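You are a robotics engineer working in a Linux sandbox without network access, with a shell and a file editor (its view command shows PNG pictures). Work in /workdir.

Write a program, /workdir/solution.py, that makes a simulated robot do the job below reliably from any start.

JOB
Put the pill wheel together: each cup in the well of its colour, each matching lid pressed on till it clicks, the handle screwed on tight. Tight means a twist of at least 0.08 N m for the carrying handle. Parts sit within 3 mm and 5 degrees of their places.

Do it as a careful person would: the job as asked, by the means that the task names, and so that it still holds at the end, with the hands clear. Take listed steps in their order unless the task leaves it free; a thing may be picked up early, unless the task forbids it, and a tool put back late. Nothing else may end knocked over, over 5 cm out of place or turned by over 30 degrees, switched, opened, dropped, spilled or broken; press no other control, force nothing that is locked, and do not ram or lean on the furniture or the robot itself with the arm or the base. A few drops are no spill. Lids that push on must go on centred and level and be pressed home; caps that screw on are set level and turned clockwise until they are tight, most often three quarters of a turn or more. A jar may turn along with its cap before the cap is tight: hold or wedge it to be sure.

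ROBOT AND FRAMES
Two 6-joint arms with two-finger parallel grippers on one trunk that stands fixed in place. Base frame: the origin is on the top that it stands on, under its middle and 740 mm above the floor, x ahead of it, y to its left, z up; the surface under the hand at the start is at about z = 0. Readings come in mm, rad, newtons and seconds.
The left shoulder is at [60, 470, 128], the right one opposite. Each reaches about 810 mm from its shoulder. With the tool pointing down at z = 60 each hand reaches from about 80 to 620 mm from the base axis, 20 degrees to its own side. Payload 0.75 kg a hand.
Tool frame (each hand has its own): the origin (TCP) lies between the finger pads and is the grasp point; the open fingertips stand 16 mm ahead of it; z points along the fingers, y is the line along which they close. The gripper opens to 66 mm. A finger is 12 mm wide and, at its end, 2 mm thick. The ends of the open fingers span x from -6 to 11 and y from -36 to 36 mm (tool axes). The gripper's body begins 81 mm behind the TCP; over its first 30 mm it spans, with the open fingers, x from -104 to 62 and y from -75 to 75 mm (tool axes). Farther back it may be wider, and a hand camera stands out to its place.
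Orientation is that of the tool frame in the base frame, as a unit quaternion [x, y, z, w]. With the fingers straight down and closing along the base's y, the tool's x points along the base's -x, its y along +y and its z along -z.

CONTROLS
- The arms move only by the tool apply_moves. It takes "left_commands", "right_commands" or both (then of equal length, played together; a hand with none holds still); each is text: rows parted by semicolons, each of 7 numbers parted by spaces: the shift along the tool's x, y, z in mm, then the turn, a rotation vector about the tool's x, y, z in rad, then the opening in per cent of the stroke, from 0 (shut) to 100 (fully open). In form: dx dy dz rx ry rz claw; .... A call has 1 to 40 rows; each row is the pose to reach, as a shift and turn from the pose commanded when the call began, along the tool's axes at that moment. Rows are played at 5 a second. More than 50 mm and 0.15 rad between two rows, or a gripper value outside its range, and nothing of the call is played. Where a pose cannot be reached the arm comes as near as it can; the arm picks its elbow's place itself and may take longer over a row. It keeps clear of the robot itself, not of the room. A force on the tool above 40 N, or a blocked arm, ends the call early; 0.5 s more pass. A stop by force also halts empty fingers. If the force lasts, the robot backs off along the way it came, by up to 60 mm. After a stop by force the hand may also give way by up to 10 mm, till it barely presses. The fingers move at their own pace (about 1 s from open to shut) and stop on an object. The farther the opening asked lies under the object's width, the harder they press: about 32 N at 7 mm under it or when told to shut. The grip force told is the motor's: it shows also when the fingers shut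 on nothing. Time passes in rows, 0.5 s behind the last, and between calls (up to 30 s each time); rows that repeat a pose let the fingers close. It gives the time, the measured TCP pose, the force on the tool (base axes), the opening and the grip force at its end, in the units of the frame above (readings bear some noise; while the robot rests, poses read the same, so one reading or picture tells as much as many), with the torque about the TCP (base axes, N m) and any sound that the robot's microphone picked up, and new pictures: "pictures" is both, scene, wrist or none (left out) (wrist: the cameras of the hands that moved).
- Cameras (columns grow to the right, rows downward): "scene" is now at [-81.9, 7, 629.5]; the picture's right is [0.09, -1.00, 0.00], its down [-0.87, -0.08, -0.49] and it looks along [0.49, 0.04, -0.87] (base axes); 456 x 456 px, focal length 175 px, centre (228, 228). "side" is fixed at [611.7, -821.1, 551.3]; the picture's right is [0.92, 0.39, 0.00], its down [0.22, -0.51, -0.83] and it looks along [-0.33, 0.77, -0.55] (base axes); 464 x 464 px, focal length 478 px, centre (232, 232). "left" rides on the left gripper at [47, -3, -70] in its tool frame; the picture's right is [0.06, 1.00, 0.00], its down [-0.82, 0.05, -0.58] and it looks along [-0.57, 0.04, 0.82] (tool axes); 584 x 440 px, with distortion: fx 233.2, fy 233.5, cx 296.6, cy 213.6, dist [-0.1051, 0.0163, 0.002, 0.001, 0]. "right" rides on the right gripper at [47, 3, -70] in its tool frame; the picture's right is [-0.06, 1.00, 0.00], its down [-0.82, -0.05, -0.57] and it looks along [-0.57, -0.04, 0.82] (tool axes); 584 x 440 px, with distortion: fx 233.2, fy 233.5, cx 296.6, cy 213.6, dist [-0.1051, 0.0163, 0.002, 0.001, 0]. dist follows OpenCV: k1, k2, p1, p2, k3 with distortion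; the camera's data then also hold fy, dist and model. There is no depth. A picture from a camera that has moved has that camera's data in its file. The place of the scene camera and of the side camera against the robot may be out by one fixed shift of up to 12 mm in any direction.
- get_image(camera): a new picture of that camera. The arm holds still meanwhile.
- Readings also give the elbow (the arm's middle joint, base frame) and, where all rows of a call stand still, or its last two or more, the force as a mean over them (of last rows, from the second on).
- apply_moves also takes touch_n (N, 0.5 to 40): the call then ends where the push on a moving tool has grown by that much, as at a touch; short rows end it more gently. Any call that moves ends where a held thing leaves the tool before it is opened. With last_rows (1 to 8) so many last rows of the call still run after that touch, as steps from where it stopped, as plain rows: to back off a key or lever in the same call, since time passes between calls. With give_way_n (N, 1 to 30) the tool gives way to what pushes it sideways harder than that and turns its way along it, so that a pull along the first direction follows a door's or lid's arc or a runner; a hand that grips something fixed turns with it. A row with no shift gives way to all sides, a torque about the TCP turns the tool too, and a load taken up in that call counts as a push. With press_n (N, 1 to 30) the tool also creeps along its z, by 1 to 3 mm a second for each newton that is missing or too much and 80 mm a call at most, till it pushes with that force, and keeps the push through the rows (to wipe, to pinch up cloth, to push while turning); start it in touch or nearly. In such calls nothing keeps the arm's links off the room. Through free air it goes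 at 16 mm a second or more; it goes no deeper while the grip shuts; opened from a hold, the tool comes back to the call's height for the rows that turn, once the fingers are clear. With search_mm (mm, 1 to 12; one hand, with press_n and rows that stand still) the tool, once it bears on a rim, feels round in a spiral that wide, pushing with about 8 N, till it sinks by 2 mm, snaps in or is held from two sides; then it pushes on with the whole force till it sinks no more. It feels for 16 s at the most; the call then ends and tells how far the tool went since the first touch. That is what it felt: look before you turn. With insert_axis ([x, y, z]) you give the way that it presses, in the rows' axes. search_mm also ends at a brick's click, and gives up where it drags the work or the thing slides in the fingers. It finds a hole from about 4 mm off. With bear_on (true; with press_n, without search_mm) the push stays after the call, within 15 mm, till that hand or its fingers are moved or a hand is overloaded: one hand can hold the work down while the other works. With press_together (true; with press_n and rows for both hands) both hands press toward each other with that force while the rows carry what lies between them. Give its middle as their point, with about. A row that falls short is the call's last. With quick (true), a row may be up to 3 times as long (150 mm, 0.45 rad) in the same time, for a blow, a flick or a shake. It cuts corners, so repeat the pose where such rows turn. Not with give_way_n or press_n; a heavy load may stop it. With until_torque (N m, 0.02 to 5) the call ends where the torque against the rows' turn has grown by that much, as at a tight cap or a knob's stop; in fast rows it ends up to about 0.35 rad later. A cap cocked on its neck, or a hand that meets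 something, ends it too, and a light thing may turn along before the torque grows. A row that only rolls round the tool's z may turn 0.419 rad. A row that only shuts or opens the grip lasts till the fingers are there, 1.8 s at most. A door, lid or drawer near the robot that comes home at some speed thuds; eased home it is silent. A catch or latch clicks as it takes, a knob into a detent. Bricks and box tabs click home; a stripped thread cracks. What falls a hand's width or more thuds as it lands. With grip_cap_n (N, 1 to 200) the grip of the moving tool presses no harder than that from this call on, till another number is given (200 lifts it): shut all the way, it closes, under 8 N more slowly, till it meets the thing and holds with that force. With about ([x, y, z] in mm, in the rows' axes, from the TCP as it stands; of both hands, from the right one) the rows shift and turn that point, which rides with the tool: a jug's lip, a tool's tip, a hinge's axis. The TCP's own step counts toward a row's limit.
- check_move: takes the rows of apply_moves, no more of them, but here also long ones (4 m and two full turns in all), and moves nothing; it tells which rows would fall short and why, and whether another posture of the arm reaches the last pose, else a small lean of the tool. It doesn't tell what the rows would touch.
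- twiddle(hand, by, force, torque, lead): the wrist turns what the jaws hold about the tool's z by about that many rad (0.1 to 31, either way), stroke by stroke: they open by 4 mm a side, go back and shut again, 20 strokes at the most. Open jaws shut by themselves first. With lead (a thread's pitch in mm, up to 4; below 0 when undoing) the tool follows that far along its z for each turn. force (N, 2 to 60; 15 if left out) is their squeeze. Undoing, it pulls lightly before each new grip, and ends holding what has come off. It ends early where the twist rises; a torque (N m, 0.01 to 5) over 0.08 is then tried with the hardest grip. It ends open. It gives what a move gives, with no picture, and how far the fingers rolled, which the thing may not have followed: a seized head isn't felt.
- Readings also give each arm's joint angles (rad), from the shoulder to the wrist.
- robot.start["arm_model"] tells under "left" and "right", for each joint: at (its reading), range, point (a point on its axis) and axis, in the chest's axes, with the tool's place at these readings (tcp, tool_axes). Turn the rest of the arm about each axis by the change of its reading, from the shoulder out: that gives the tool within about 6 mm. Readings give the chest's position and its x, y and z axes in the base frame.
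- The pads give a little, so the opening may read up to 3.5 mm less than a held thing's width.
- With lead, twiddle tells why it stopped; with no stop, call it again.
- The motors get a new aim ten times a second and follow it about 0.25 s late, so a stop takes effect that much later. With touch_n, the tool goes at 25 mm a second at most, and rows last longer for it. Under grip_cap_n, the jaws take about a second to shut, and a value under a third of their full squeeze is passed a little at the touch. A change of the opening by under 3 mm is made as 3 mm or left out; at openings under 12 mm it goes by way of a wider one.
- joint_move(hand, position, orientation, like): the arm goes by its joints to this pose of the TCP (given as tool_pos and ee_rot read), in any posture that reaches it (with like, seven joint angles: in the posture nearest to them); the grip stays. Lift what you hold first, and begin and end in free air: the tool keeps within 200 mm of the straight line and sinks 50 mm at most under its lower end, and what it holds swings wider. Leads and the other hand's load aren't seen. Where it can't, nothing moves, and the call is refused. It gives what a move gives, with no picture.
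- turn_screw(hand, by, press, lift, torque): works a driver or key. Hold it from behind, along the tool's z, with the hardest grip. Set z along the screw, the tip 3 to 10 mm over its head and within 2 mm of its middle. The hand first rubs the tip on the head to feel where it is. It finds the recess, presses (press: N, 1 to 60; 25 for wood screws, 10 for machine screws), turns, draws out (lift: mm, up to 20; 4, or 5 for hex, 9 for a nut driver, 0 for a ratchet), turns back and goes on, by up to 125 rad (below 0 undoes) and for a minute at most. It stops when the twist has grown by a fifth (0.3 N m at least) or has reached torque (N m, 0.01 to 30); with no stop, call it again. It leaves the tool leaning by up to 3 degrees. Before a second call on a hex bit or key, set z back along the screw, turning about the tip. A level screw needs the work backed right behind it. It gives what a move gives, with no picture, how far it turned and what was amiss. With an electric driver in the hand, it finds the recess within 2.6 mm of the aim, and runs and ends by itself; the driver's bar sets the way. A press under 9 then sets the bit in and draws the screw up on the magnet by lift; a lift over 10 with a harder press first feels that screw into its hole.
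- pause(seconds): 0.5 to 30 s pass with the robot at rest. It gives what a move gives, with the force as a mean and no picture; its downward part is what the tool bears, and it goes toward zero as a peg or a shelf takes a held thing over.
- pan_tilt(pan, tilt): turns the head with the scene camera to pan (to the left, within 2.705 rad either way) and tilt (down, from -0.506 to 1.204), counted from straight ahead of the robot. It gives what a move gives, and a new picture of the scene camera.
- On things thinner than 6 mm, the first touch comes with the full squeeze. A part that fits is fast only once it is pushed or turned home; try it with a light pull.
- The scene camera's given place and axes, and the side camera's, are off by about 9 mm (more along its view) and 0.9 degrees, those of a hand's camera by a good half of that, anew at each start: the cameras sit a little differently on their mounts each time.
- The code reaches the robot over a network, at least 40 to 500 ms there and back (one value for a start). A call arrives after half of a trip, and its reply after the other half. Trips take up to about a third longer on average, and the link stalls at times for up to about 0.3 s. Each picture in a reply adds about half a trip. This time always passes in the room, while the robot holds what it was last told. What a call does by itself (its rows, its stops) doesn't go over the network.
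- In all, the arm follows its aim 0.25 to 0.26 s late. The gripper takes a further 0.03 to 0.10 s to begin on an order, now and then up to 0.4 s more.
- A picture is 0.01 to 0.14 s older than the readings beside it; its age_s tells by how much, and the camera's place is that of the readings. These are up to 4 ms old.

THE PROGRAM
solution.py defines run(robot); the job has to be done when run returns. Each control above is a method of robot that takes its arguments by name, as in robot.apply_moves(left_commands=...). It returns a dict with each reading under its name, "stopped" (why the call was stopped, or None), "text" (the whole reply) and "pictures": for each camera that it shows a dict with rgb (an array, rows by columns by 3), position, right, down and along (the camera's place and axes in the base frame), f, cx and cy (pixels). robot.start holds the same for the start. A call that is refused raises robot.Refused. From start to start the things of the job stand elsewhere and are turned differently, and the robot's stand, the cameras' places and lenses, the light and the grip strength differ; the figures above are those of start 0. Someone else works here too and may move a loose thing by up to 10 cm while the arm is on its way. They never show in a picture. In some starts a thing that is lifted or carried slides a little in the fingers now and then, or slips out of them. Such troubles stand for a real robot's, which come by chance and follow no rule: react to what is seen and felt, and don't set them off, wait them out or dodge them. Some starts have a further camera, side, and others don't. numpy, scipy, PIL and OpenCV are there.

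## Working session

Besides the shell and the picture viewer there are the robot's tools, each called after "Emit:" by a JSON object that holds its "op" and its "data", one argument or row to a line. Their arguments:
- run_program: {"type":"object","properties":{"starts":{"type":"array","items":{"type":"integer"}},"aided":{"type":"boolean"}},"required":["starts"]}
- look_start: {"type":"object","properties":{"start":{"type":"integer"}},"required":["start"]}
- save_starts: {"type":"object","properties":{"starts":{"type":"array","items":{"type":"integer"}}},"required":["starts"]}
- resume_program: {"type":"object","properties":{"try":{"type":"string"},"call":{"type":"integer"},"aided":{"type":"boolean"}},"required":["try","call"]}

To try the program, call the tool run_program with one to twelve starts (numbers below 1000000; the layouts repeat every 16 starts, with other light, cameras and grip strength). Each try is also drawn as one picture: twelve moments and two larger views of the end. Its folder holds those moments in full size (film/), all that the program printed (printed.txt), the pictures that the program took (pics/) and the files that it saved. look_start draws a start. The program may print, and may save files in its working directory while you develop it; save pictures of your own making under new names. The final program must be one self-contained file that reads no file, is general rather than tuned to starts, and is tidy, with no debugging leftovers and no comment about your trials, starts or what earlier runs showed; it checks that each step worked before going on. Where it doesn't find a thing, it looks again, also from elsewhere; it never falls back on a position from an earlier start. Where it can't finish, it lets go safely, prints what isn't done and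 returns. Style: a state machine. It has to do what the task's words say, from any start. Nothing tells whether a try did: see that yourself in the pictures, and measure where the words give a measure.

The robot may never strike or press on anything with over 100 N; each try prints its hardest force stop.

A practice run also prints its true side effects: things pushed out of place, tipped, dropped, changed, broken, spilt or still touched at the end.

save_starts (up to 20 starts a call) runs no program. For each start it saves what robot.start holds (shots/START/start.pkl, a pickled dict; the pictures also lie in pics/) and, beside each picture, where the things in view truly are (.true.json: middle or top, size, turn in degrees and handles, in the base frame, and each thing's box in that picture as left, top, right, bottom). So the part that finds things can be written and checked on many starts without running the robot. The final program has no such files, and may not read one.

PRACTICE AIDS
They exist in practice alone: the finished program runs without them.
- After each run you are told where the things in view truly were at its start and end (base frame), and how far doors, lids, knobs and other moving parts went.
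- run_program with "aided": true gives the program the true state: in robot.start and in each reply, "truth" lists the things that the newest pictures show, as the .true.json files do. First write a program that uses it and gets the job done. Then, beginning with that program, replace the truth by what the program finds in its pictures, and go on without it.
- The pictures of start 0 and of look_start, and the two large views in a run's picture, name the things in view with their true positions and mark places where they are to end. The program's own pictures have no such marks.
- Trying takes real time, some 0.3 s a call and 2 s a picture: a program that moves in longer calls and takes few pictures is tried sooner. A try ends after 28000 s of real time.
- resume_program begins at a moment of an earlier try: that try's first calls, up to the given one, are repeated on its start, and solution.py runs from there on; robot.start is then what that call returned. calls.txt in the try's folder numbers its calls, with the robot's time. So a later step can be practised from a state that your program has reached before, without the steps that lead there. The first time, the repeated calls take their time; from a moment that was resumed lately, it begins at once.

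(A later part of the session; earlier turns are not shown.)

```bash
cd /workdir && wc -l src/*.py && ls runs | tail -12 && cat dev/build.sh && cat src/a_head.py
```

```text
  146 src/a_head.py
  437 src/b_vision.py
  266 src/c_arm.py
  115 src/d_table.py
  215 src/e_plan.py
  634 src/f_job.py
 1813 total
019_start47
019_start48
022_start0
023_start39
023_start44
023_start47
023_start48
024_start47
024_start50
025_start15
026_start47
026_start50
#!/bin/bash
# usage: build.sh [driver...]   (dev build with logger)
cd /workdir; cat src/[a-z]_*.py "$@" dev/logger.py > solution.py; python3 -m py_compile solution.py && wc -l solution.py
"""Puts the weekly pill wheel together: cups, then lids, then the carrying handle.

The head camera maps the table and the hand cameras measure each part by fitting its outline.
Every sight of the wheel also refines a model of each arm's joint and camera errors.
Lengths are in mm, angles in rad, poses are 4 x 4 matrices in the base frame unless noted.
"""
from collections import Counter, namedtuple
from itertools import product

import cv2
import numpy as np
from scipy.spatial.transform import Rotation

COLOURS = ("red", "orange", "yellow", "green", "teal", "blue", "purple")
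HUES = np.array([2.0, 21.0, 44.0, 110.0, 185.0, 227.0, 273.0])
HUE_SPREAD = np.array([12.0, 13.0, 24.0, 28.0, 20.0, 20.0, 22.0])
WHITE, IVORY, BLACK = -1, -2, -3  # the plate, the handle, the fingers
VIVID, FAINT = 0.27, 0.13  # least saturations; glare leaves only a faint colour

# The wheel; its frame has x toward the red well, and the colours follow clockwise.
PLATE_RADIUS, PLATE_TOP = 104.3, 9.0
RING_OUTER, RING_INNER, RING_TOP = 21.8, 18.75, 21.0
STUD_TOP = 21.0
LID_SEAT = 31.0
WELLS = np.array([[66.0 * np.cos(a), 66.0 * np.sin(a), PLATE_TOP]
                  for a in -2 * np.pi / 7 * np.arange(7)])

# Loose parts as (radius, height) profiles, each with its origin in the middle of its foot.
PROFILES = {
    "cup": ((17.4, 0.0), (18.0, 0.7), (18.0, 39.4), (17.5, 40.0)),
    "lid": ((21.0, 0.0), (21.0, 12.4), (20.4, 13.0)),
    "handle": ((15.0, 0.0), (15.0, 4.0), (8.5, 14.0), (8.5, 54.0), (16.2, 60.0), (16.2, 76.0), (12.2, 80.0)),
}
HEIGHT = {kind: profile[-1][1] for kind, profile in PROFILES.items()}
RADIUS = {kind: max(r for r, _ in profile) for kind, profile in PROFILES.items()}

Part = namedtuple("Part", "kind colour")
HANDLE = Part("handle", IVORY)
PARTS = [Part(kind, colour) for kind in ("cup", "lid") for colour in range(7)] + [HANDLE]

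# The gripper, in the tool frame. Finger points give y from the finger's inner face.
STROKE = 66.0
FINGERTIP = np.array([3.4, 0.0, 16.0])
PAD = np.array([3.4, 0.0, 12.0])
GRIPPER_MIDDLE = np.array([-20.0, 0.0, -70.0])
FINGER_OUTLINE = np.array([[-16.7, 6.3, -66.0], [-26.0, 6.8, -51.0], [-1.5, 0.0, 16.0],
                           [8.4, 0.0, 16.0], [8.4, 1.7, 16.0], [15.65, 19.3, -22.0],
                           [29.0, 22.0, -46.0], [29.0, 70.0, -46.0], [-16.7, 70.0, -66.0]])

# The arms: waist, shoulder, elbow, forearm twist, wrist pitch, wrist roll.
UPPER_ARM, FOREARM, HAND, ELBOW_CRANK = 305.88, 300.03, 199.7, 0.196
REAL_JOINTS = [0, 1, 3, 4, 5, 6]
STIFFNESS = np.array([43.0, 265.0, 227.0, 10.0, 37.0, 10.0])  # N m per rad
SLIGHT_TURN = np.array([2.0, 5.0, 4.0, 5.0, 4.0, 5.0]) / 1000  # too little to reverse a joint for
PARKED = np.array([0.0, -0.3, 1.8, 0.0, 1.5, 0.0])
ROBOT_BODY = ((0, 0, 55, 80), (-12, 0, 30, 200), (-35, 0, 32, 700),  # x, y, radius, height
              (60, 470, 105, 40), (60, 470, 72, 330), (60, -470, 105, 40), (60, -470, 72, 330))
UP = np.array([0.0, 0.0, 1.0])


# ---------------------------------------------------------------- geometry

def rotation(vector):
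    return cv2.Rodrigues(np.asarray(vector, float))[0]


def turn_of(matrix):
    return Rotation.from_matrix(matrix[:3, :3]).as_rotvec()


def pose(position=(0, 0, 0), matrix=np.eye(3)):
    result = np.eye(4)
    result[:3, :3], result[:3, 3] = matrix, position
    return result


def about_y(angle):
    return pose(matrix=rotation([0, angle, 0]))


def about_z(angle):
    return pose(matrix=rotation([0, 0, angle]))


def nudge(step):
    """The pose for a shift and a rotation vector."""
    return pose(step[:3], rotation(step[3:]))


def step_of(frame):
    return np.r_[frame[:3, 3], turn_of(frame)]


def inverse(frame):
    return pose(-frame[:3, :3].T @ frame[:3, 3], frame[:3, :3].T)


def carry(frame, points):
    return np.asarray(points, float) @ frame[:3, :3].T + frame[:3, 3]


def raised(frame, height):
    return pose(UP * height) @ frame


def norm(vectors):
    return np.linalg.norm(vectors, axis=-1)


def wrap(angle):
    return (angle + np.pi) % (2 * np.pi) - np.pi


def bearing(vector):
    return np.arctan2(vector[1], vector[0])


def circle(radius, height, at=(0, 0), count=48):
    angles = np.linspace(0, 2 * np.pi, count, endpoint=False)
    return np.c_[at[0] + radius * np.cos(angles), at[1] + radius * np.sin(angles),
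                 np.full(count, height)]


def lathe(profile, at=(0, 0, 0)):
    return np.vstack([circle(r, z + at[2], at) for r, z in profile])


def padded(kind, margin):
    """Points on a part's surface, a little out from it."""
    return lathe([(r + margin, z + margin * np.sign(z)) for r, z in PROFILES[kind]])


def alike(first, second, shift, turn):
    return norm(step_of(inverse(first) @ second) / ([shift] * 3 + [turn] * 3)) < 1


def derivative(function, size, delta=1e-4):
    """The Jacobian at zero of a function of a vector."""
    base = function(np.zeros(size))
    return np.stack([(function(d) - base) / delta for d in np.eye(size) * delta], axis=-1)


def spread(shift, height, tilt, spin):
    """A covariance for the pose of a round thing, in its own frame."""
    return np.diag(np.square([shift, shift, height, tilt, tilt, spin]))
```

```bash
cd /workdir && cat src/b_vision.py
```

```text
# ---------------------------------------------------------------- pictures

Body = namedtuple("Body", "colour pieces hole", defaults=((),))
Fit = namedtuple("Fit", "frame covariance support count")
Sighting = namedtuple("Sighting", "overlap frame")


class Picture:
    """A white-balanced picture with its camera model, colour classes and hidden pixels."""

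    def __init__(self, data, frame=None):
        self.focal = np.array([data["f"], data.get("fy", data["f"])])
        self.centre = np.array([data["cx"], data["cy"]])
        self.distortion = np.asarray(data.get("dist", np.zeros(5)), float)
        self.frame = self.stated_frame(data) if frame is None else frame
        rgb = data["rgb"].astype(np.float32)
        self.shape = rgb.shape[:2]
        self.hidden = np.zeros(self.shape, np.uint8)
        tint, self.level = self.neutral(rgb)
        self.rgb = rgb / tint
        self.smooth = cv2.GaussianBlur(self.rgb, (0, 0), 0.6)
        hue, self.saturation, self.value = cv2.split(cv2.cvtColor(self.smooth, cv2.COLOR_RGB2HSV))
        off = np.abs((hue[..., None] - HUES.astype(np.float32) + 180) % 360 - 180)
        nearest = off.argmin(-1)
        tinted = (off.min(-1) < HUE_SPREAD[nearest]) & (self.saturation * self.value > 0.1 * self.level)
        self.faint_classes = np.where(tinted & (self.saturation > FAINT), nearest, WHITE)
        self.classes = np.where(self.saturation > VIVID, self.faint_classes, WHITE)

    @staticmethod
    def stated_frame(data):
        axes = np.column_stack([data["right"], data["down"], data["along"]])
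        return pose(data["position"], Rotation.from_matrix(axes).as_matrix())

    def neutral(self, rgb):
        """The tint and the brightness of the table top."""
        pixels = np.stack(np.meshgrid(np.arange(2, self.shape[1], 5), np.arange(2, self.shape[0], 5)), -1)
        samples = rgb[pixels[..., 1], pixels[..., 0]]
        table = on_table(self.on_level(pixels, 0.0))
        samples = samples[table] if table.sum() > 200 else samples.reshape(-1, 3)
        brightness = samples.mean(1)
        usable = (brightness > 0.55 * np.percentile(brightness, 80)) & (samples.max(1) < 250)
        if usable.sum() > 50:
            samples, brightness = samples[usable], brightness[usable]
        tints = samples / np.maximum(brightness, 1)[:, None]
        near = np.ones(len(tints), bool)
        for width in (0.3, 0.15, 0.08):
            distance = norm(tints - np.median(tints[near], axis=0))
            near = distance <= max(width, distance.min())
        return np.median(tints[near], axis=0).clip(0.3), float(np.median(brightness[near]))

    def pixels(self, points):
        """Projects points given in the camera's frame."""
        flat = points[..., :2] / np.maximum(points[..., 2:], 1.0)
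        return self.distort(flat.clip(-8, 8)) * self.focal + self.centre

    def distort(self, flat):
        k1, k2, p1, p2, k3 = self.distortion
        x, y = flat[..., 0], flat[..., 1]
        r = np.minimum(x * x + y * y, 5.0)
        gain = 1 + r * (k1 + r * (k2 + r * k3))
        return np.stack([x * gain + 2 * p1 * x * y + p2 * (r + 2 * x * x),
                         y * gain + 2 * p2 * x * y + p1 * (r + 2 * y * y)], -1)

    def project(self, points):
        return self.pixels(carry(inverse(self.frame), points))

    def on_level(self, pixels, height):
        """Where the rays through these pixels meet a level plane."""
        wanted = (np.asarray(pixels, float) - self.centre) / self.focal
        flat = wanted
        for _ in range(10):
            flat = flat + wanted - self.distort(flat)
        rays = np.concatenate([flat, np.ones_like(flat[..., :1])], -1) @ self.frame[:3, :3].T
        origin = self.frame[:3, 3]
        return origin + rays * (height - origin[2]) / np.minimum(rays[..., 2:], -1e-3)

    def usable(self, pixels, margin=2):
        inside = ((pixels >= margin) & (pixels < np.array(self.shape[::-1]) - 1 - margin)).all(-1)
        return inside & (lookup(self.hidden, pixels) == 0)

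    def cover(self, points, canvas=None, value=1):
        """Paints the convex outline of points in the base frame, by default as hidden."""
        canvas = self.hidden if canvas is None else canvas
        hull = cv2.convexHull(np.round(self.project(points) * 8).astype(np.int32))
        cv2.fillConvexPoly(canvas, hull, int(value), shift=3)
        return canvas

    def hide_fingers(self, tool, opening):
        corners = FINGER_OUTLINE + [0, opening / 2, 0]
        outline = np.vstack([np.linspace(a, b, 6) for a, b in zip(corners, np.roll(corners, -1, 0))])
        for side in (-1, 1):
            polygon = np.round(self.project(carry(tool, outline * [1, side, 1]))).astype(np.int32)
            cv2.fillPoly(self.hidden, [polygon], 1)
            cv2.polylines(self.hidden, [polygon], True, 1, 3)
        self.hidden[int(0.9 * self.shape[0]):] = 1


def on_table(points):
    return (points[..., 0] > -50) & (points[..., 0] < 720) & (np.abs(points[..., 1]) < 660)


def lookup(image, pixels):
    columns = np.round(pixels[..., 0]).clip(0, image.shape[1] - 1).astype(int)
    return image[np.round(pixels[..., 1]).clip(0, image.shape[0] - 1).astype(int), columns]


def sample(image, pixels):
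    pixels = pixels.astype(np.float32)
    return cv2.remap(image, pixels[..., 0], pixels[..., 1], cv2.INTER_LINEAR)


def chroma_axis(colour):
    rgb = cv2.cvtColor(np.float32([[[HUES[colour], 1, 1]]]), cv2.COLOR_HSV2RGB)[0, 0]
    return (rgb - rgb.mean()) / norm(rgb - rgb.mean())


# ---------------------------------------------------------------- fitting outlines

def silhouette(picture, frame, piece, spacing=3.5):
    """Points along the outline of a convex piece, with their pixels and outward normals."""
    seen = carry(inverse(picture.frame) @ frame, piece)
    if seen[:, 2].min() < 8:
        return np.zeros((0, 3)), np.zeros((0, 2)), np.zeros((0, 2))
    hull = cv2.convexHull((seen[:, :2] / seen[:, 2:]).astype(np.float32), returnPoints=False).ravel()
    hull = np.r_[hull, hull[0]]
    corners = picture.pixels(seen[hull])
    lengths = np.r_[0, np.cumsum(norm(np.diff(corners, axis=0)))]
    at = np.linspace(0, lengths[-1], int(np.clip(lengths[-1] / spacing, 12, 300)), endpoint=False)
    points = np.stack([np.interp(at, lengths, piece[hull, i]) for i in range(3)], -1)
    pixels = picture.project(carry(frame, points))
    along = np.roll(pixels, -1, 0) - np.roll(pixels, 1, 0)
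    normals = np.c_[along[:, 1], -along[:, 0]] / np.maximum(norm(along), 1e-6)[:, None]
    return points, pixels, normals * np.sign(np.sum(normals * (pixels - pixels.mean(0))))


def body_mask(picture, frame, body):
    shape = np.zeros(picture.shape, np.uint8)
    for piece in body.pieces:
        picture.cover(carry(frame, piece), shape)
    if len(body.hole):
        upper, lower = (picture.cover(carry(frame, rim), np.zeros_like(shape)) for rim in body.hole)
        shape &= ~(upper & lower)
    return shape


def visible_outlines(picture, frame, bodies, ground=None):
    """Yields (colour, points, pixels, normals) where a body stands out against plain background."""
    owner = np.zeros(picture.shape, np.uint8)
    distance = [norm(carry(frame, body.pieces[0].mean(0)) - picture.frame[:3, 3]) for body in bodies]
    for index in np.argsort(distance)[::-1]:
        owner[body_mask(picture, frame, bodies[index]) > 0] = index + 1
    edges = [(index + 1, body.colour, piece, 1) for index, body in enumerate(bodies) for piece in body.pieces]
    edges += [(index + 1, body.colour, rim, -1) for index, body in enumerate(bodies) for rim in body.hole]
    edges += [] if ground is None else [(0, WHITE, ground, 1)]
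    for label, colour, piece, outward in edges:
        points, pixels, normals = silhouette(picture, frame, piece)
        normals = normals * outward
        keep = lookup(owner, pixels - 1.5 * normals) == label
        for gap in (1.5, 3.5):
            keep &= lookup(owner, pixels + gap * normals) == 0
        for gap in (-2.5, 2.5):
            keep &= picture.usable(pixels + gap * normals)
        if keep.any():
            yield colour, points[keep], pixels[keep], normals[keep]


def find_edges(picture, colour, pixels, normals, reach):
    """Searches along the normals for the edge of a body. Returns offsets and which were found."""
    offsets = np.arange(-reach - 2.0, reach + 2.01, 0.5)
    path = pixels[:, None] + normals[:, None] * offsets[:, None]
    profile = sample(picture.rgb, path)
    brightness = profile.mean(2)
    chroma = norm(profile - brightness[..., None])
    vividness = chroma / (brightness + 0.1 * picture.level)
    inner, outer = np.s_[:, :-8], np.s_[:, 8:]
    if colour == BLACK:
        signal = -brightness
        valid = brightness[inner] < 0.7 * brightness[outer]
    elif colour == IVORY:
        tones = np.log(sample(picture.smooth, path) + 0.2 * picture.level) * picture.level
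        change = np.diff(tones, axis=1, prepend=tones[:, :1])
        signal = -np.cumsum(norm(change) - 0.2 * change.sum(2), axis=1)
        valid = (vividness[inner] < 0.25) & (norm(tones[inner] - tones[outer]) > 0.06 * picture.level)
    elif colour == WHITE:
        signal = brightness
        valid = ((brightness[inner] > 1.08 * brightness[outer]) & (brightness[outer] > 0.25 * picture.level)
                 & (vividness[inner] < 0.2) & (vividness[outer] < 0.2))
    else:
        signal = profile @ chroma_axis(colour)
        valid = ((signal[inner] > 0.9 * chroma[inner]) & (vividness[inner] > 0.11)
                 & (vividness[outer] < 0.45 * vividness[inner]) & (signal[outer] < 0.5 * signal[inner]))
    usable = picture.usable(path, 0)
    valid &= usable[inner] & usable[outer]
    drop = (signal[:, 3:-5] - signal[:, 5:-3]) * valid * (1 - 0.4 * (offsets[4:-4] / reach) ** 2)
    best, rows = drop.argmax(1), np.arange(len(pixels))
    window = signal[rows[:, None], best[:, None] + np.arange(9)]
    weight = np.maximum(window[:, :-1] - window[:, 1:], 0) ** 2 + 1e-9
    exact = offsets[best + 4] + weight @ (0.5 * np.arange(8) - 1.75) / weight.sum(1)
    return exact, drop[rows, best] > 0.02 * picture.level


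def adjust(project, step, prior, pixels, normals, reach):
    """Robustly moves projected points onto edges. Returns the step, its covariance, the misses."""
    def miss(trial):
        return np.sum((project(trial) - pixels) * normals, axis=1)

    slope = derivative(lambda d: miss(step + d), len(step))
    known = np.linalg.inv(prior)
    for scale in np.geomspace(max(reach / 2, 0.6), max(reach / 7, 0.5), 5):
        error = miss(step)
        weight = 1 / (1 + (error / scale) ** 2) / max(scale, 1.0) ** 2
        covariance = np.linalg.inv(known + slope.T @ (slope * weight[:, None]))
        step = step - covariance @ (slope.T @ (weight * error) + known @ step)
    return step, covariance, miss(step)


def fit_outline(picture, guess, prior, bodies, reaches, ground=None):
    """The pose of known bodies near a guess; the search narrows through the reaches (pixels)."""
    step, covariance, matched, expected = np.zeros(6), prior, 0, 1
    for reach in reaches:
        found, expected = [], 0
        for colour, points, pixels, normals in visible_outlines(picture, guess @ nudge(step), bodies, ground):
            offsets, ok = find_edges(picture, colour, pixels, normals, reach)
            found.append(np.c_[points, pixels + normals * offsets[:, None], normals][ok])
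            expected += len(points)
        found = np.vstack(found + [np.zeros((0, 7))])
        if len(found) < 6:
            return Fit(guess, prior, 0.0, 0)
        step, covariance, misses = adjust(
            lambda trial: picture.project(carry(guess @ nudge(trial), found[:, :3])),
            step, prior, found[:, 3:5], found[:, 5:], reach)
        matched = int(np.sum(np.abs(misses) < 1.0))
    return Fit(guess @ nudge(step), covariance, matched / expected, matched)


def fit_fingers(picture, tool, opening):
    """The pose of the fingers in a hand picture, as a step from the assumed tool pose."""
    spans = ((2, 1, 0.04, 0.7, 20), (3, 2, 0.2, 0.8, 8), (5, 4, 0.3, 0.95, 20))
    corners = FINGER_OUTLINE + [0, opening / 2, 0]
    points, ahead = (np.vstack([(corners[a] + np.linspace(start + lead, end + lead, count)[:, None]
                                 * (corners[b] - corners[a])) * [1, side, 1]
                                for side in (-1, 1) for a, b, start, end, count in spans])
                     for lead in (0.0, 0.01))
    sides = np.repeat([1, -1], len(points) // 2)[:, None]
    prior = np.diag(np.square([7, 7, 7, 0.012, 0.012, 0.012]))
    step, covariance, support = np.zeros(6), prior, 0.0
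    for reach in (40, 30, 16, 8, 4, 3):
        frame = tool @ nudge(step)
        pixels = picture.project(carry(frame, points))
        along = picture.project(carry(frame, ahead)) - pixels
        normals = sides * np.c_[along[:, 1], -along[:, 0]] / norm(along)[:, None]
        offsets, ok = find_edges(picture, BLACK, pixels, normals, reach)
        if ok.sum() < 20:
            return Fit(np.eye(4), prior, 0.0, 0)
        step, covariance, misses = adjust(
            lambda trial: picture.project(carry(tool @ nudge(trial), points[ok])),
            step, prior, (pixels + normals * offsets[:, None])[ok], normals[ok], reach)
        support = np.sum(np.abs(misses) < 1.0) / len(points)
    return Fit(nudge(step), covariance, support, int(ok.sum()))


PLATE_RIM = circle(PLATE_RADIUS, PLATE_TOP - 1.4, count=120)


def body_of(part):
    """A part's colour and its shape as convex pieces."""
    profile = PROFILES[part.kind]
    spans = (profile[:3], profile[2:4], profile[3:]) if part == HANDLE else (profile,)
    return Body(part.colour, [lathe(span) for span in spans])


def seat_of(part):
    """Where a part's foot belongs, in the wheel's frame."""
    if part == HANDLE:
        return UP * PLATE_TOP
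    return WELLS[part.colour] + UP * LID_SEAT * (part.kind == "lid")


def wheel_bodies(fitted):
    """The seven wells with what they hold."""
    bodies = []
    for colour, well in enumerate(WELLS):
        pieces = [np.vstack([circle(RING_OUTER, z, well) for z in (PLATE_TOP, RING_TOP)])]
        hole = [circle(RING_INNER, z, well) for z in (PLATE_TOP, RING_TOP - 1.2)]
        held = [lathe(PROFILES[part.kind], seat_of(part)) for part in PARTS if part in fitted and part.colour == colour]
        bodies.append(Body(colour, pieces + held, () if held else hole))
    return bodies


# ---------------------------------------------------------------- finding things

def top_view(picture, image, grid, height):
    """An image resampled as seen from above on a level plane; zero where it isn't seen."""
    points = np.dstack([grid, np.full(grid.shape[:2], height)])
    seen = carry(inverse(picture.frame), points)
    pixels = picture.pixels(seen)
    visible = picture.usable(pixels, 0) & (seen[..., 2] > 0.4 * norm(seen))
    return sample(image.astype(np.float32), pixels) * visible


def table_grid(centre, half_size, cell):
    ticks = np.arange(-half_size, half_size + cell / 2, cell)
    return np.dstack(np.meshgrid(centre[0] + ticks, centre[1] + ticks, indexing="ij"))


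def search_wheel(picture, centre, half_size, fitted, cell=2.5):
    """The pose where most wells show their colours, and a score for each well."""
    grid = table_grid(centre, half_size + 95, cell)
    radius = norm(table_grid((0, 0), 30, cell))
    brightness = picture.rgb.mean(2)
    chroma = picture.rgb - brightness[..., None]
    responses = []
    for colour in range(7):
        along = chroma @ chroma_axis(colour)
        across = np.sqrt(np.maximum(np.sum(chroma ** 2, axis=2) - along ** 2, 0))
        strength = ((along - 2.0 * across) / (brightness + 0.1 * picture.level) / 0.25).clip(0, 1)
        filled = Part("cup", colour) in fitted
        top = PLATE_TOP + HEIGHT["cup"] - 3 if filled else RING_TOP - 2
        footprint = np.minimum(*(top_view(picture, strength, grid, z) for z in (PLATE_TOP + 3, top)))
        solid = (radius < 19) if filled else (radius > 17.5) & (radius < 23)
        clear = (radius > 26) & (radius < 30) | ((radius < 11) & (not filled))
        kernel = solid / solid.sum() - 0.7 * clear / clear.sum()
        response = cv2.filter2D(footprint, -1, kernel.astype(np.float32))
        responses.append(np.sqrt(cv2.GaussianBlur(response, (0, 0), 2.0 / cell).clip(0)))
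    border = int(round(70 / cell))
    rows, columns = np.array(grid.shape[:2]) - 2 * border
    best = (-1.0, None, None)
    for yaw in np.arange(0, 2 * np.pi, 0.05):
        shifts = border + np.round(carry(about_z(yaw), WELLS)[:, :2] / cell).astype(int)
        scores = np.array([r[i:i + rows, j:j + columns] for r, (i, j) in zip(responses, shifts)])
        total = scores.sum(0)
        i, j = np.unravel_index(total.argmax(), total.shape)
        if total[i, j] > best[0]:
            best = (total[i, j], pose([*grid[i + border, j + border], 0]) @ about_z(yaw), scores[:, i, j])
    return best[1:]


def find_sheets(picture, wheel, cell=5.0):
    """The outlines on the table of big pale things that stand at its far side."""
    grid = table_grid((90, 0), 650, cell)
    busy = top_view(picture, (picture.value > 1.25 * picture.level) | (picture.classes != WHITE), grid, 0.0) > 0.5
    busy &= (norm(grid - wheel[:2, 3]) > PLATE_RADIUS + 25) & (np.abs(grid[..., 1]) < 540)
    busy[-1] = True
    busy = cv2.morphologyEx(busy.astype(np.uint8), cv2.MORPH_CLOSE, np.ones((3, 3), np.uint8))
    solid = cv2.fillPoly(np.zeros_like(busy), contours(busy), 1)
    solid = cv2.morphologyEx(solid, cv2.MORPH_OPEN, np.ones((9, 31), np.uint8))
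    hulls = [cv2.convexHull(contour)[:, 0] for contour in contours(solid) if contour[:, 0, 1].max() == len(grid) - 1]
    return [grid[hull[:, 1], hull[:, 0]] for hull in hulls]


def contours(mask):
    return cv2.findContours(mask, cv2.RETR_EXTERNAL, cv2.CHAIN_APPROX_SIMPLE)[0]


def pale_mask(picture, contrast):
    """Where the picture is colourless and brighter than the table round about."""
    shrink = max(1.0, 130 * picture.focal[0] / picture.frame[2, 3] / 31)
    brightness = np.where(picture.hidden > 0, picture.level, picture.value).clip(0, 255).astype(np.uint8)
    small = cv2.resize(brightness, None, fx=1 / shrink, fy=1 / shrink, interpolation=cv2.INTER_AREA)
    background = cv2.resize(cv2.medianBlur(small, 31), picture.shape[::-1])
    return (picture.value > contrast * np.maximum(background, 0.6 * picture.level)) & (picture.saturation < 0.38)


def blobs(picture, colour, faint):
    """Filled masks of the patches of one colour."""
    shown = picture.hidden == 0
    classes = picture.faint_classes if faint else picture.classes
    mask = pale_mask(picture, 1.08 if faint else 1.2) if colour == IVORY else classes == colour
    joiner = np.ones((3, 3) if colour == IVORY else (5, 5), np.uint8)
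    for contour in contours(cv2.morphologyEx((mask & shown).astype(np.uint8), cv2.MORPH_CLOSE, joiner)):
        if cv2.contourArea(contour) >= 14:
            outline = contour if colour == IVORY else cv2.convexHull(contour)
            yield cv2.fillPoly(np.zeros(picture.shape, np.uint8), [outline], 1) & shown


def plain_around(picture, blob):
    """How much of a blob's surroundings looks like bare table."""
    near, far = (cv2.dilate(blob, np.ones((size, size), np.uint8)) for size in (7, 15))
    ring = (far > near) & (picture.hidden == 0)
    plain = (picture.classes[ring] == WHITE) & (np.abs(picture.value[ring] / picture.level - 0.9) < 0.45)
    return plain.sum() / max(len(plain), 1)


def centroid(mask):
    moments = cv2.moments(mask, True)
    return np.array([moments["m10"], moments["m01"]]) / max(moments["m00"], 1)


def match_blob(picture, blob, body, attitude):
    """Shifts a body over the table until it covers a blob."""
    corners = np.vstack(body.pieces)
    middle = carry(attitude, corners.mean(0))
    wanted = picture.on_level(centroid(blob), middle[2])
    frame = pose(wanted - middle) @ attitude
    for last in (False, False, True):
        shape = body_mask(picture, frame, body) & (picture.hidden == 0)
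        if last or not shape.any():
            shown = picture.usable(picture.project(carry(frame, corners))).mean()
            overlap = np.count_nonzero(shape & blob) / np.count_nonzero(shape | blob)
            return Sighting(overlap * min(1.0, 0.3 + shown), frame)
        frame = pose(wanted - picture.on_level(centroid(shape), middle[2])) @ frame


def lying(kind, yaw):
    return pose(UP * RADIUS[kind]) @ about_z(yaw) @ about_y(np.pi / 2) @ pose(-UP * HEIGHT[kind] / 2)


def end_over_end(kind, frame):
    return frame @ pose(UP * HEIGHT[kind]) @ about_y(np.pi)


def match_part(picture, blob, part, may_lie):
    """The best reading of a blob as a part that stands on the table, or else lies on it."""
    body, kind = body_of(part), part.kind
    best = match_blob(picture, blob, body, np.eye(4))
    shape = body_mask(picture, best.frame, body) & (picture.hidden == 0)
    size = np.count_nonzero(blob) / max(np.count_nonzero(shape), 1)
    if not may_lie or best.overlap > 0.93 or not 0.3 < size < 3:
        return best
    match = lambda yaw: match_blob(picture, blob, body, lying(kind, yaw))
    overlap = lambda sighting: sighting.overlap
    rough = max(map(match, np.arange(0, 2 * np.pi if kind == "handle" else np.pi, np.pi / 8)), key=overlap)
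    fine = max(map(match, bearing(rough.frame[:, 2]) + np.array([-0.16, -0.08, 0, 0.08, 0.16])), key=overlap)
    return fine if fine.overlap > best.overlap + 0.03 else best


def shows_top(picture, kind, end):
    """Whether the end that a pose has on top is a cup's mouth or a lid's label; None if out of sight."""
    sight = picture.frame[:3, 3] - carry(end, UP * HEIGHT[kind])
    pixels = picture.project(carry(end, [circle(r, HEIGHT[kind]) for r in (2, 4, 6, 8, 10, 16.3)]))
    if sight @ end[:3, 2] < 0.45 * norm(sight) or not picture.usable(pixels).all():
        return None
    colours = sample(picture.rgb, pixels)
    if kind == "cup":
        return np.median(colours[:-1].sum(2)) < 0.82 * np.median(colours[-1].sum(1))
    return norm(np.diff(colours[:-1], axis=1)).mean() > 0.04 * picture.level
```

```bash
cd /workdir && cat src/c_arm.py src/d_table.py
```

```text
# ---------------------------------------------------------------- arms

def forward(joints):
    """The tool's pose from the shoulder."""
    waist, shoulder, elbow, twist, pitch, roll = joints
    return (about_z(waist) @ about_y(shoulder + ELBOW_CRANK) @ pose(UP * UPPER_ARM)
            @ about_y(elbow - ELBOW_CRANK) @ pose(UP * FOREARM)
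            @ about_z(twist) @ about_y(pitch) @ pose(UP * HAND) @ about_z(roll))


def joints_for(tool):
    """The joint angles for a tool pose given from the shoulder; the elbow stays up."""
    wrist = tool[:3, 3] - HAND * tool[:3, 2]
    cosine = (wrist @ wrist - UPPER_ARM ** 2 - FOREARM ** 2) / (2 * UPPER_ARM * FOREARM)
    bend = np.arccos(np.clip(cosine, -1, 1))
    lean = np.arctan2(norm(wrist[:2]), wrist[2]) - np.arctan2(FOREARM * np.sin(bend),
                                                              UPPER_ARM + FOREARM * np.cos(bend))
    rest = (about_z(bearing(wrist)) @ about_y(lean + bend))[:3, :3].T @ tool[:3, :3]
    return np.array([bearing(wrist), lean - ELBOW_CRANK, bend + ELBOW_CRANK, bearing(rest[:, 2]),
                     np.arccos(np.clip(rest[2, 2], -1, 1)), np.arctan2(rest[2, 1], -rest[2, 0])])


class Interrupted(Exception):
    """A move ended early: by force, because a held thing was lost, or for lack of reach."""


class Arm:
    """One arm, moved by joint angles so that the play of each joint can be allowed for."""

    def __init__(self, robot, name):
        self.robot, self.name = robot, name
        start = robot.start
        self.shoulder = pose(np.add(start["arm_model"][name]["point"][1], start["chest position"]))
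        side = -1 if name == "left" else 1
        self.mirror = np.array([side, 1, 1, side, 1, side])
        self.errors = np.zeros(12)
        self.learned_lag = np.zeros((2, 6))
        self.wanted_opening, self.clicked = STROKE, False
        self.read(start)
        self.aim, self.aim_known = self.joints.copy(), False
        self.mount = inverse(self.stated(self.joints)) @ Picture.stated_frame(start["pictures"][name])

    def stated(self, joints):
        return self.shoulder @ forward(joints)

    def tool(self, errors=None):
        """Where the fingers truly are."""
        return self.stated(self.joints + (self.errors if errors is None else errors)[:6])

    def camera(self, errors=None):
        errors = self.errors if errors is None else errors
        return self.tool(errors) @ nudge(errors[6:]) @ self.mount

    def solve(self, tool):
        """The joint readings at which the fingers truly have this pose."""
        return joints_for(inverse(self.shoulder) @ tool) - self.errors[:6]

    def read(self, reply):
        """Takes in a reply; the finely read tool pose sharpens the coarsely read joints."""
        value = lambda key: np.array(reply[f"{self.name}_{key}"], float)
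        joints = value("joint angles")[REAL_JOINTS] * self.mirror
        tool = inverse(pose(value("tool_pos"), Rotation.from_quat(value("ee_rot")).as_matrix()))
        misfit = lambda d: np.r_[step_of(tool @ self.stated(joints + d)) / ([0.1] * 3 + [1e-3] * 3), d / 6e-4]
        self.joints = joints - np.linalg.lstsq(derivative(misfit, 6), misfit(np.zeros(6)), rcond=None)[0]
        self.opening = float(value("gripper_width"))
        self.force, self.torque, self.reply = value("contact_force"), value("torque"), reply
        self.clicked |= "snap" in str(reply.get("heard"))

    def lag(self, joints, rising):
        """How far each joint comes to rest from its command, by the way that it moved."""
        load = (norm(forward(joints)[:2, 3]) - 300) / 240
        usual = np.array([[2, 30 + 20 * load, 10 + 3 * load, 2, 5, 3],
                          [-2, -1 + 7 * load, -2 + 2 * load, -2, -3, -3]]) / 1000 + self.learned_lag
        return np.where(rising, usual[1], usual[0])

    def jump(self, joints):
        """Goes to these joint angles by an absolute command, which also makes the command known."""
        tool = self.stated(joints)
        reply = self.robot.joint_move(hand=self.name, position=tool[:3, 3].tolist(),
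                                      orientation=Rotation.from_matrix(tool[:3, :3]).as_quat().tolist(),
                                      like=np.insert(joints * self.mirror, 2, 0.0).tolist())
        self.read(reply)
        self.aim, self.aim_known = joints.copy(), not reply["stopped"]

    def play(self, commands, look=False, **options):
        """Sends joint commands as rows. Returns why the robot stopped, if it did."""
        for first in range(0, len(commands), 40):
            rows = commands[first:first + 40]
            origin, claw = inverse(self.stated(self.aim)), 100 * self.wanted_opening / STROKE
            text = ";".join(" ".join(f"{value:.5f}" for value in [*step_of(origin @ self.stated(row)), claw])
                            for row in rows)
            pictures = "wrist" if look and first + 40 >= len(commands) else "none"
            reply = self.robot.apply_moves(**{f"{self.name}_commands": text}, pictures=pictures, **options)
            self.read(reply)
            self.aim = rows[-1]
            stopped = reply["stopped"] or ("out of reach" if "out of reach" in reply["text"] else None)
            if stopped:
                self.aim, self.aim_known = self.joints.copy(), False
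                return stopped
        return None

    def drive(self, commands, look=False):
        """Sends joint commands that have to be played to their end."""
        stopped = self.play(commands, look)
        if stopped:
            raise Interrupted(stopped)

    def rows(self, start, end, pace, eased=True):
        """Joint commands from start to end, none more than pace (mm) from the one before."""
        count = 1
        while True:
            shares = np.linspace(0, 1, count + 1)
            shares = 1 - (1 - shares) ** 1.5 if eased else shares
            path = start + shares[:, None] * (end - start)
            frames = [self.stated(joints) for joints in path]
            steps = np.array([step_of(inverse(a) @ b) for a, b in zip(frames, frames[1:])])
            excess = max(norm(steps[:, :3]).max() / pace, norm(steps[:, 3:]).max() / 0.14)
            if excess <= 1:
                return list(path[1:])
            count = max(count + 1, int(count * excess))

    def go(self, *goals, pace=40.0, look=False, free=True):
        """Moves through goals given as joint readings. In free air it learns the joints' lag."""
        commands, at, aim = [], self.joints, self.aim
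        for goal in goals:
            rising, slight = goal > at, np.abs(goal - at) < SLIGHT_TURN
            taut = np.where(slight, aim, at - self.lag(at, rising))
            end = np.where(slight, aim + goal - at, goal - self.lag(goal, rising))
            commands += self.rows(aim, taut, 45.0, eased=False) + self.rows(taut, end, pace)
            before, at, aim = at, goal, end
        self.drive(commands + [aim], look)
        if free:
            moved = np.where(rising, 1, -1) * (self.joints - before) > 2 * SLIGHT_TURN
            surprise = (self.joints - self.aim - self.lag(self.joints, rising)).clip(-0.01, 0.01)
            self.learned_lag[rising.astype(int), np.arange(6)] += 0.25 * surprise * moved

    def reach(self, tool, **options):
        self.go(self.solve(tool), **options)

    def creep(self, shift):
        """Moves the command on by a small shift, whether or not the tool has kept up."""
        change = self.solve(pose(shift) @ self.tool()) - self.joints
        self.drive(self.rows(self.aim, self.aim + change, 1.5, eased=False))

    def rock(self):
        """Circles the fingers a little, from the wrist alone so that the push stays as it is."""
        swings = [[0, 0, 0, 0.03 * np.cos(a), 0.015 * np.sin(a), 0] for a in np.arange(12) * np.pi / 4]
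        self.drive([*(self.aim + swings), self.aim])

    def follow(self, tools, newtons, **options):
        """Passes through close-set poses while pressing down. Returns why it stopped, if it did."""
        commands, at, lead = [], self.joints, self.aim - self.joints
        for joints in map(self.solve, tools):
            lead = np.clip(lead + 5 * (joints - at), -self.lag(joints, False), -self.lag(joints, True))
            commands += self.rows(commands[-1] if commands else self.aim,
                                  joints + lead + self.push(newtons, joints), 30.0, eased=False)
            at = joints
        return self.play(commands, **options)

    def set_fingers(self, opening, squeeze=200, look=False):
        self.wanted_opening = float(np.clip(opening, 0, STROKE))
        self.play([self.aim] * 4, look, grip_cap_n=squeeze)

    @staticmethod
    def push(newtons, joints):
        """The change of the joint commands that presses straight down with this force."""
        sinking = derivative(lambda d: -forward(joints + d)[2, 3], 6) / 1000
        return newtons * sinking / STIFFNESS

    def picture(self):
        """The hand camera's picture of the present moment."""
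        pictures = self.reply.get("pictures") or {}
        if self.name not in pictures:
            pictures = self.robot.get_image(camera=self.name)["pictures"]
        picture = Picture(pictures[self.name], self.camera())
        picture.hide_fingers(self.tool(), self.opening)
        return picture


def hand_attitude(heading, lean):
    """Fingers down, the camera behind as seen along heading, the fingertips leaning ahead."""
    return about_z(heading) @ about_y(np.pi - lean)


class Tracker:
    """A Kalman filter over the errors of both arms and the place of the wheel."""

    WHEEL = np.s_[24:27]
    LOCAL = spread(0.4, 0.4, 0.004, 0.004)

    def __init__(self, arms):
        self.state = np.zeros(27)
        joints, mount = [0.03, 0.012, 0.012, 0.04, 0.035, 0.02], [7, 7, 7, 0.012, 0.012, 0.012]
        self.covariance = np.diag(np.square((joints + mount) * 2 + [1, 1, 0.01]))
        self.slots = {arm: np.s_[12 * index:12 * index + 12] for index, arm in enumerate(arms)}
        for arm, slot in self.slots.items():
            arm.errors = self.state[slot]

    def wheel(self, state=None):
        x, y, yaw = (self.state if state is None else state)[self.WHEEL]
        return pose([x, y, 0]) @ about_z(yaw)

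    def place_wheel(self, frame):
        self.state[self.WHEEL] = *frame[:2, 3], bearing(frame[:, 0])
        self.loosen_wheel(30, 0.2)

    def loosen_wheel(self, shift, turn):
        self.covariance[self.WHEEL, self.WHEEL] += np.diag(np.square([shift, shift, turn]))

    def update(self, slope, prior, step, covariance):
        """Takes over what a fit made of a prediction with this slope and prior."""
        gain = self.covariance @ slope.T @ np.linalg.inv(prior)
        self.state += gain @ step
        self.covariance += gain @ (covariance - prior) @ gain.T

    def see_fingers(self, arm):
        """Finds how the camera sits on the hand."""
        picture = arm.picture()
        picture.hidden[:] = 0
        fit = fit_fingers(picture, arm.tool(), arm.opening)
        if fit.support > 0.6:
            mount = np.arange(27)[self.slots[arm]][6:]
            self.state[mount] = step_of(inverse(fit.frame) @ nudge(self.state[mount]))
            self.covariance[np.ix_(mount, mount)] = 4 * fit.covariance + spread(0.3, 0.3, 0.002, 0.002)
        return fit.support > 0.6

    def prediction(self, arm):
        """How the wheel would seem displaced by each error, and the covariance of that."""
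        back = inverse(self.wheel()) @ arm.camera()

        def displacement(change):
            state = self.state + change
            return step_of(back @ inverse(arm.camera(state[self.slots[arm]])) @ self.wheel(state))

        slope = derivative(displacement, 27)
        return slope, slope @ self.covariance @ slope.T + self.LOCAL

    def see_wheel(self, arm, picture, bodies, reaches=(12, 6, 3, 2)):
        """Fits the wheel near its expected place. Returns the fit, or None where it isn't there."""
        for loose in (False, True):
            picture.frame = arm.camera()
            slope, prior = self.prediction(arm)
            fit = fit_outline(picture, self.wheel(), prior, bodies, reaches, PLATE_RIM)
            if fit.support < 0.5 or fit.count < 60:
                return None
            step = step_of(inverse(self.wheel()) @ fit.frame)
            if loose or step @ np.linalg.solve(prior, step) < 25:
                break
            self.loosen_wheel(10, 0.1)
        unmodelled = 0.03 * norm(step[:3]) + 3 * norm(step[3:])
        self.update(slope, prior, step, fit.covariance + unmodelled ** 2 * spread(1, 1, 0.005, 0.005))
        seen = inverse(picture.frame) @ fit.frame
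        picture.frame = arm.camera()
        return fit._replace(frame=picture.frame @ seen)

    def recentre(self, arm, frame, afresh):
        """Starts the next fit from a rough sighting of the wheel."""
        level = [0, 1, 5]
        step = step_of(inverse(self.wheel()) @ frame)[level]
        slope, prior = self.prediction(arm)
        if afresh or step @ np.linalg.solve((prior + spread(6, 0, 0, 0.05))[np.ix_(level, level)], step) > 12:
            self.place_wheel(frame)
        else:
            prior = prior[np.ix_(level, level)]
            self.update(slope[level], prior, step, prior)

# ---------------------------------------------------------------- the table

Reading = namedtuple("Reading", "score part frame")


def middle_of(part, frame):
    return carry(frame, UP * HEIGHT[part.kind] / 2)


def apart(readings):
    """Whether the readings of a cup and a lid can both be true."""
    middles = [middle_of(reading.part, reading.frame) for reading in readings]
    return len(middles) < 2 or norm((middles[0] - middles[1])[:2]) > 28


class Table:
    """What is known of the things on the table."""

    def __init__(self, tracker):
        self.tracker = tracker
        self.loose = {}
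        self.fitted = set()
        self.unpressed = set()
        self.sheets = []
        self.mirages = []

    def seat(self, part, wheel=None):
        return (self.tracker.wheel() if wheel is None else wheel) @ pose(seat_of(part))

    def undone(self):
        return [part for part in PARTS if part not in self.fitted - self.unpressed]

    def obstacles(self, but=None):
        """Upright cylinders as rows of x, y, radius and height, without one part and its well."""
        rows = list(ROBOT_BODY) + [(*self.tracker.wheel()[:2, 3], PLATE_RADIUS, PLATE_TOP)]
        for part in PARTS:
            kind = part.kind
            if part in self.fitted and part.colour != getattr(but, "colour", None):
                foot = self.seat(part)[:3, 3]
                rows.append((*foot[:2], RADIUS[kind], foot[2] + HEIGHT[kind]))
            elif part in self.loose and part != but:
                frame = self.loose[part]
                top = carry(frame, lathe(PROFILES[kind]))[:, 2].max()
                rows += [(*carry(frame, UP * HEIGHT[kind] * share)[:2], RADIUS[kind], top) for share in (0.15, 0.5, 0.85)]
        for outline in self.sheets:
            front = outline[:, 0].min()
            rows += [(front + back, y, 30, height) for back, height in ((25, 70), (70, 150), (115, 260))
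                     for y in np.arange(outline[:, 1].min(), outline[:, 1].max() + 20, 40)]
        return np.array(rows)

    def shows(self, picture, wheel, part):
        """How much of what only this part would cover in the wheel has its colour; NaN if unseen."""
        others = np.max([body_mask(picture, wheel, body) for body in wheel_bodies(self.fitted - {part})], axis=0)
        own = body_mask(picture, self.seat(part, wheel), body_of(part))
        telling = cv2.erode(own & ~others & (picture.hidden == 0), np.ones((3, 3), np.uint8)) > 0
        return np.mean(picture.faint_classes[telling] == part.colour) if telling.sum() > 25 else np.nan

    def hide_wells(self, picture, wheel=None):
        """Hides the wells with what they hold, against which no outline can be trusted."""
        wheel = self.tracker.wheel() if wheel is None else wheel
        for colour, well in enumerate(WELLS):
            top = max([RING_TOP] + [seat_of(part)[2] + HEIGHT[part.kind] for part in self.fitted if part.colour == colour])
            picture.cover(carry(wheel, np.vstack([circle(RING_OUTER + 1.5, z, well) for z in (PLATE_TOP, top + 1)])))

    def hide_known(self, picture):
        """Hides the wheel and the sheet, whose colours could be taken for loose parts."""
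        wheel = self.tracker.wheel()
        slack = 0.015 * norm(picture.frame[:3, 3] - wheel[:3, 3])
        shapes = [lathe(((PLATE_RADIUS + slack, 0), (PLATE_RADIUS + slack, RING_TOP)))]
        shapes += [lathe([(RADIUS[part.kind] + slack, z) for z in (0, HEIGHT[part.kind] + slack)], seat_of(part))
                   for part in self.fitted]
        for shape in shapes:
            picture.cover(carry(wheel, shape))
        for outline in self.sheets:
            picture.cover(np.c_[outline, np.zeros(len(outline))])

    def note(self, picture, around=None):
        """Updates the places of the loose parts in a head picture, or in a hand picture round a spot.

        Returns the parts that it found.
        """
        self.hide_known(picture)
        seen = set()
        for colour in {part.colour for part in PARTS if part not in self.fitted}:
            wanted = [part for part in PARTS if part.colour == colour and part not in self.fitted]
            found = [(blob, faint) for faint in (False, True) for blob in blobs(picture, colour, faint)]
            options = [[None, *filter(None, (self.reading(picture, *patch, part, around) for patch in found))]
                       for part in wanted]
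            choices = ([reading for reading in choice if reading] for choice in product(*options))
            best = max(filter(apart, choices), key=lambda choice: sum(reading.score for reading in choice))
            for _, part, frame in best:
                reversed_ = part != HANDLE and frame[:, 2] @ self.loose.get(part, frame)[:, 2] < -0.5
                self.loose[part] = end_over_end(part.kind, frame) if reversed_ else frame
                seen.add(part)
        return seen

    def reading(self, picture, blob, faint, part, around):
        """How well a blob passes for a part, and the part's pose; None if it doesn't."""
        close, spot = around is not None, picture.on_level(centroid(blob), 15.0)
        moved = norm((spot - middle_of(part, self.loose[part]))[:2]) if part in self.loose else 0.0
        if not on_table(spot) or (close and (norm((spot - around)[:2]) > 170 or moved > 170)):
            return None
        overlap, frame = match_part(picture, blob, part, may_lie=close or part == HANDLE)
        least = (0.7 if part == HANDLE else 0.8) if close else 0.5
        brighter = np.log(np.median(picture.value[blob > 0]) / picture.level).clip(-0.6, 0.6)
        score = overlap - 0.7 - 0.15 * faint + 0.5 * plain_around(picture, blob)
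        score += 0.3 * brighter * (-1 if part.kind == "cup" else 1)
        if close:
            score += 0.15 * (moved < 35)
        else:
            score -= 0.3 * (spot[0] > 640 or abs(spot[1]) > 600)
            visits = sum(other == part and norm((spot - place)[:2]) < 35 for other, place in self.mirages)
            score *= max(1 - 0.5 * visits, 0)
        return Reading(score, part, frame) if score > 0 and overlap > least else None
```

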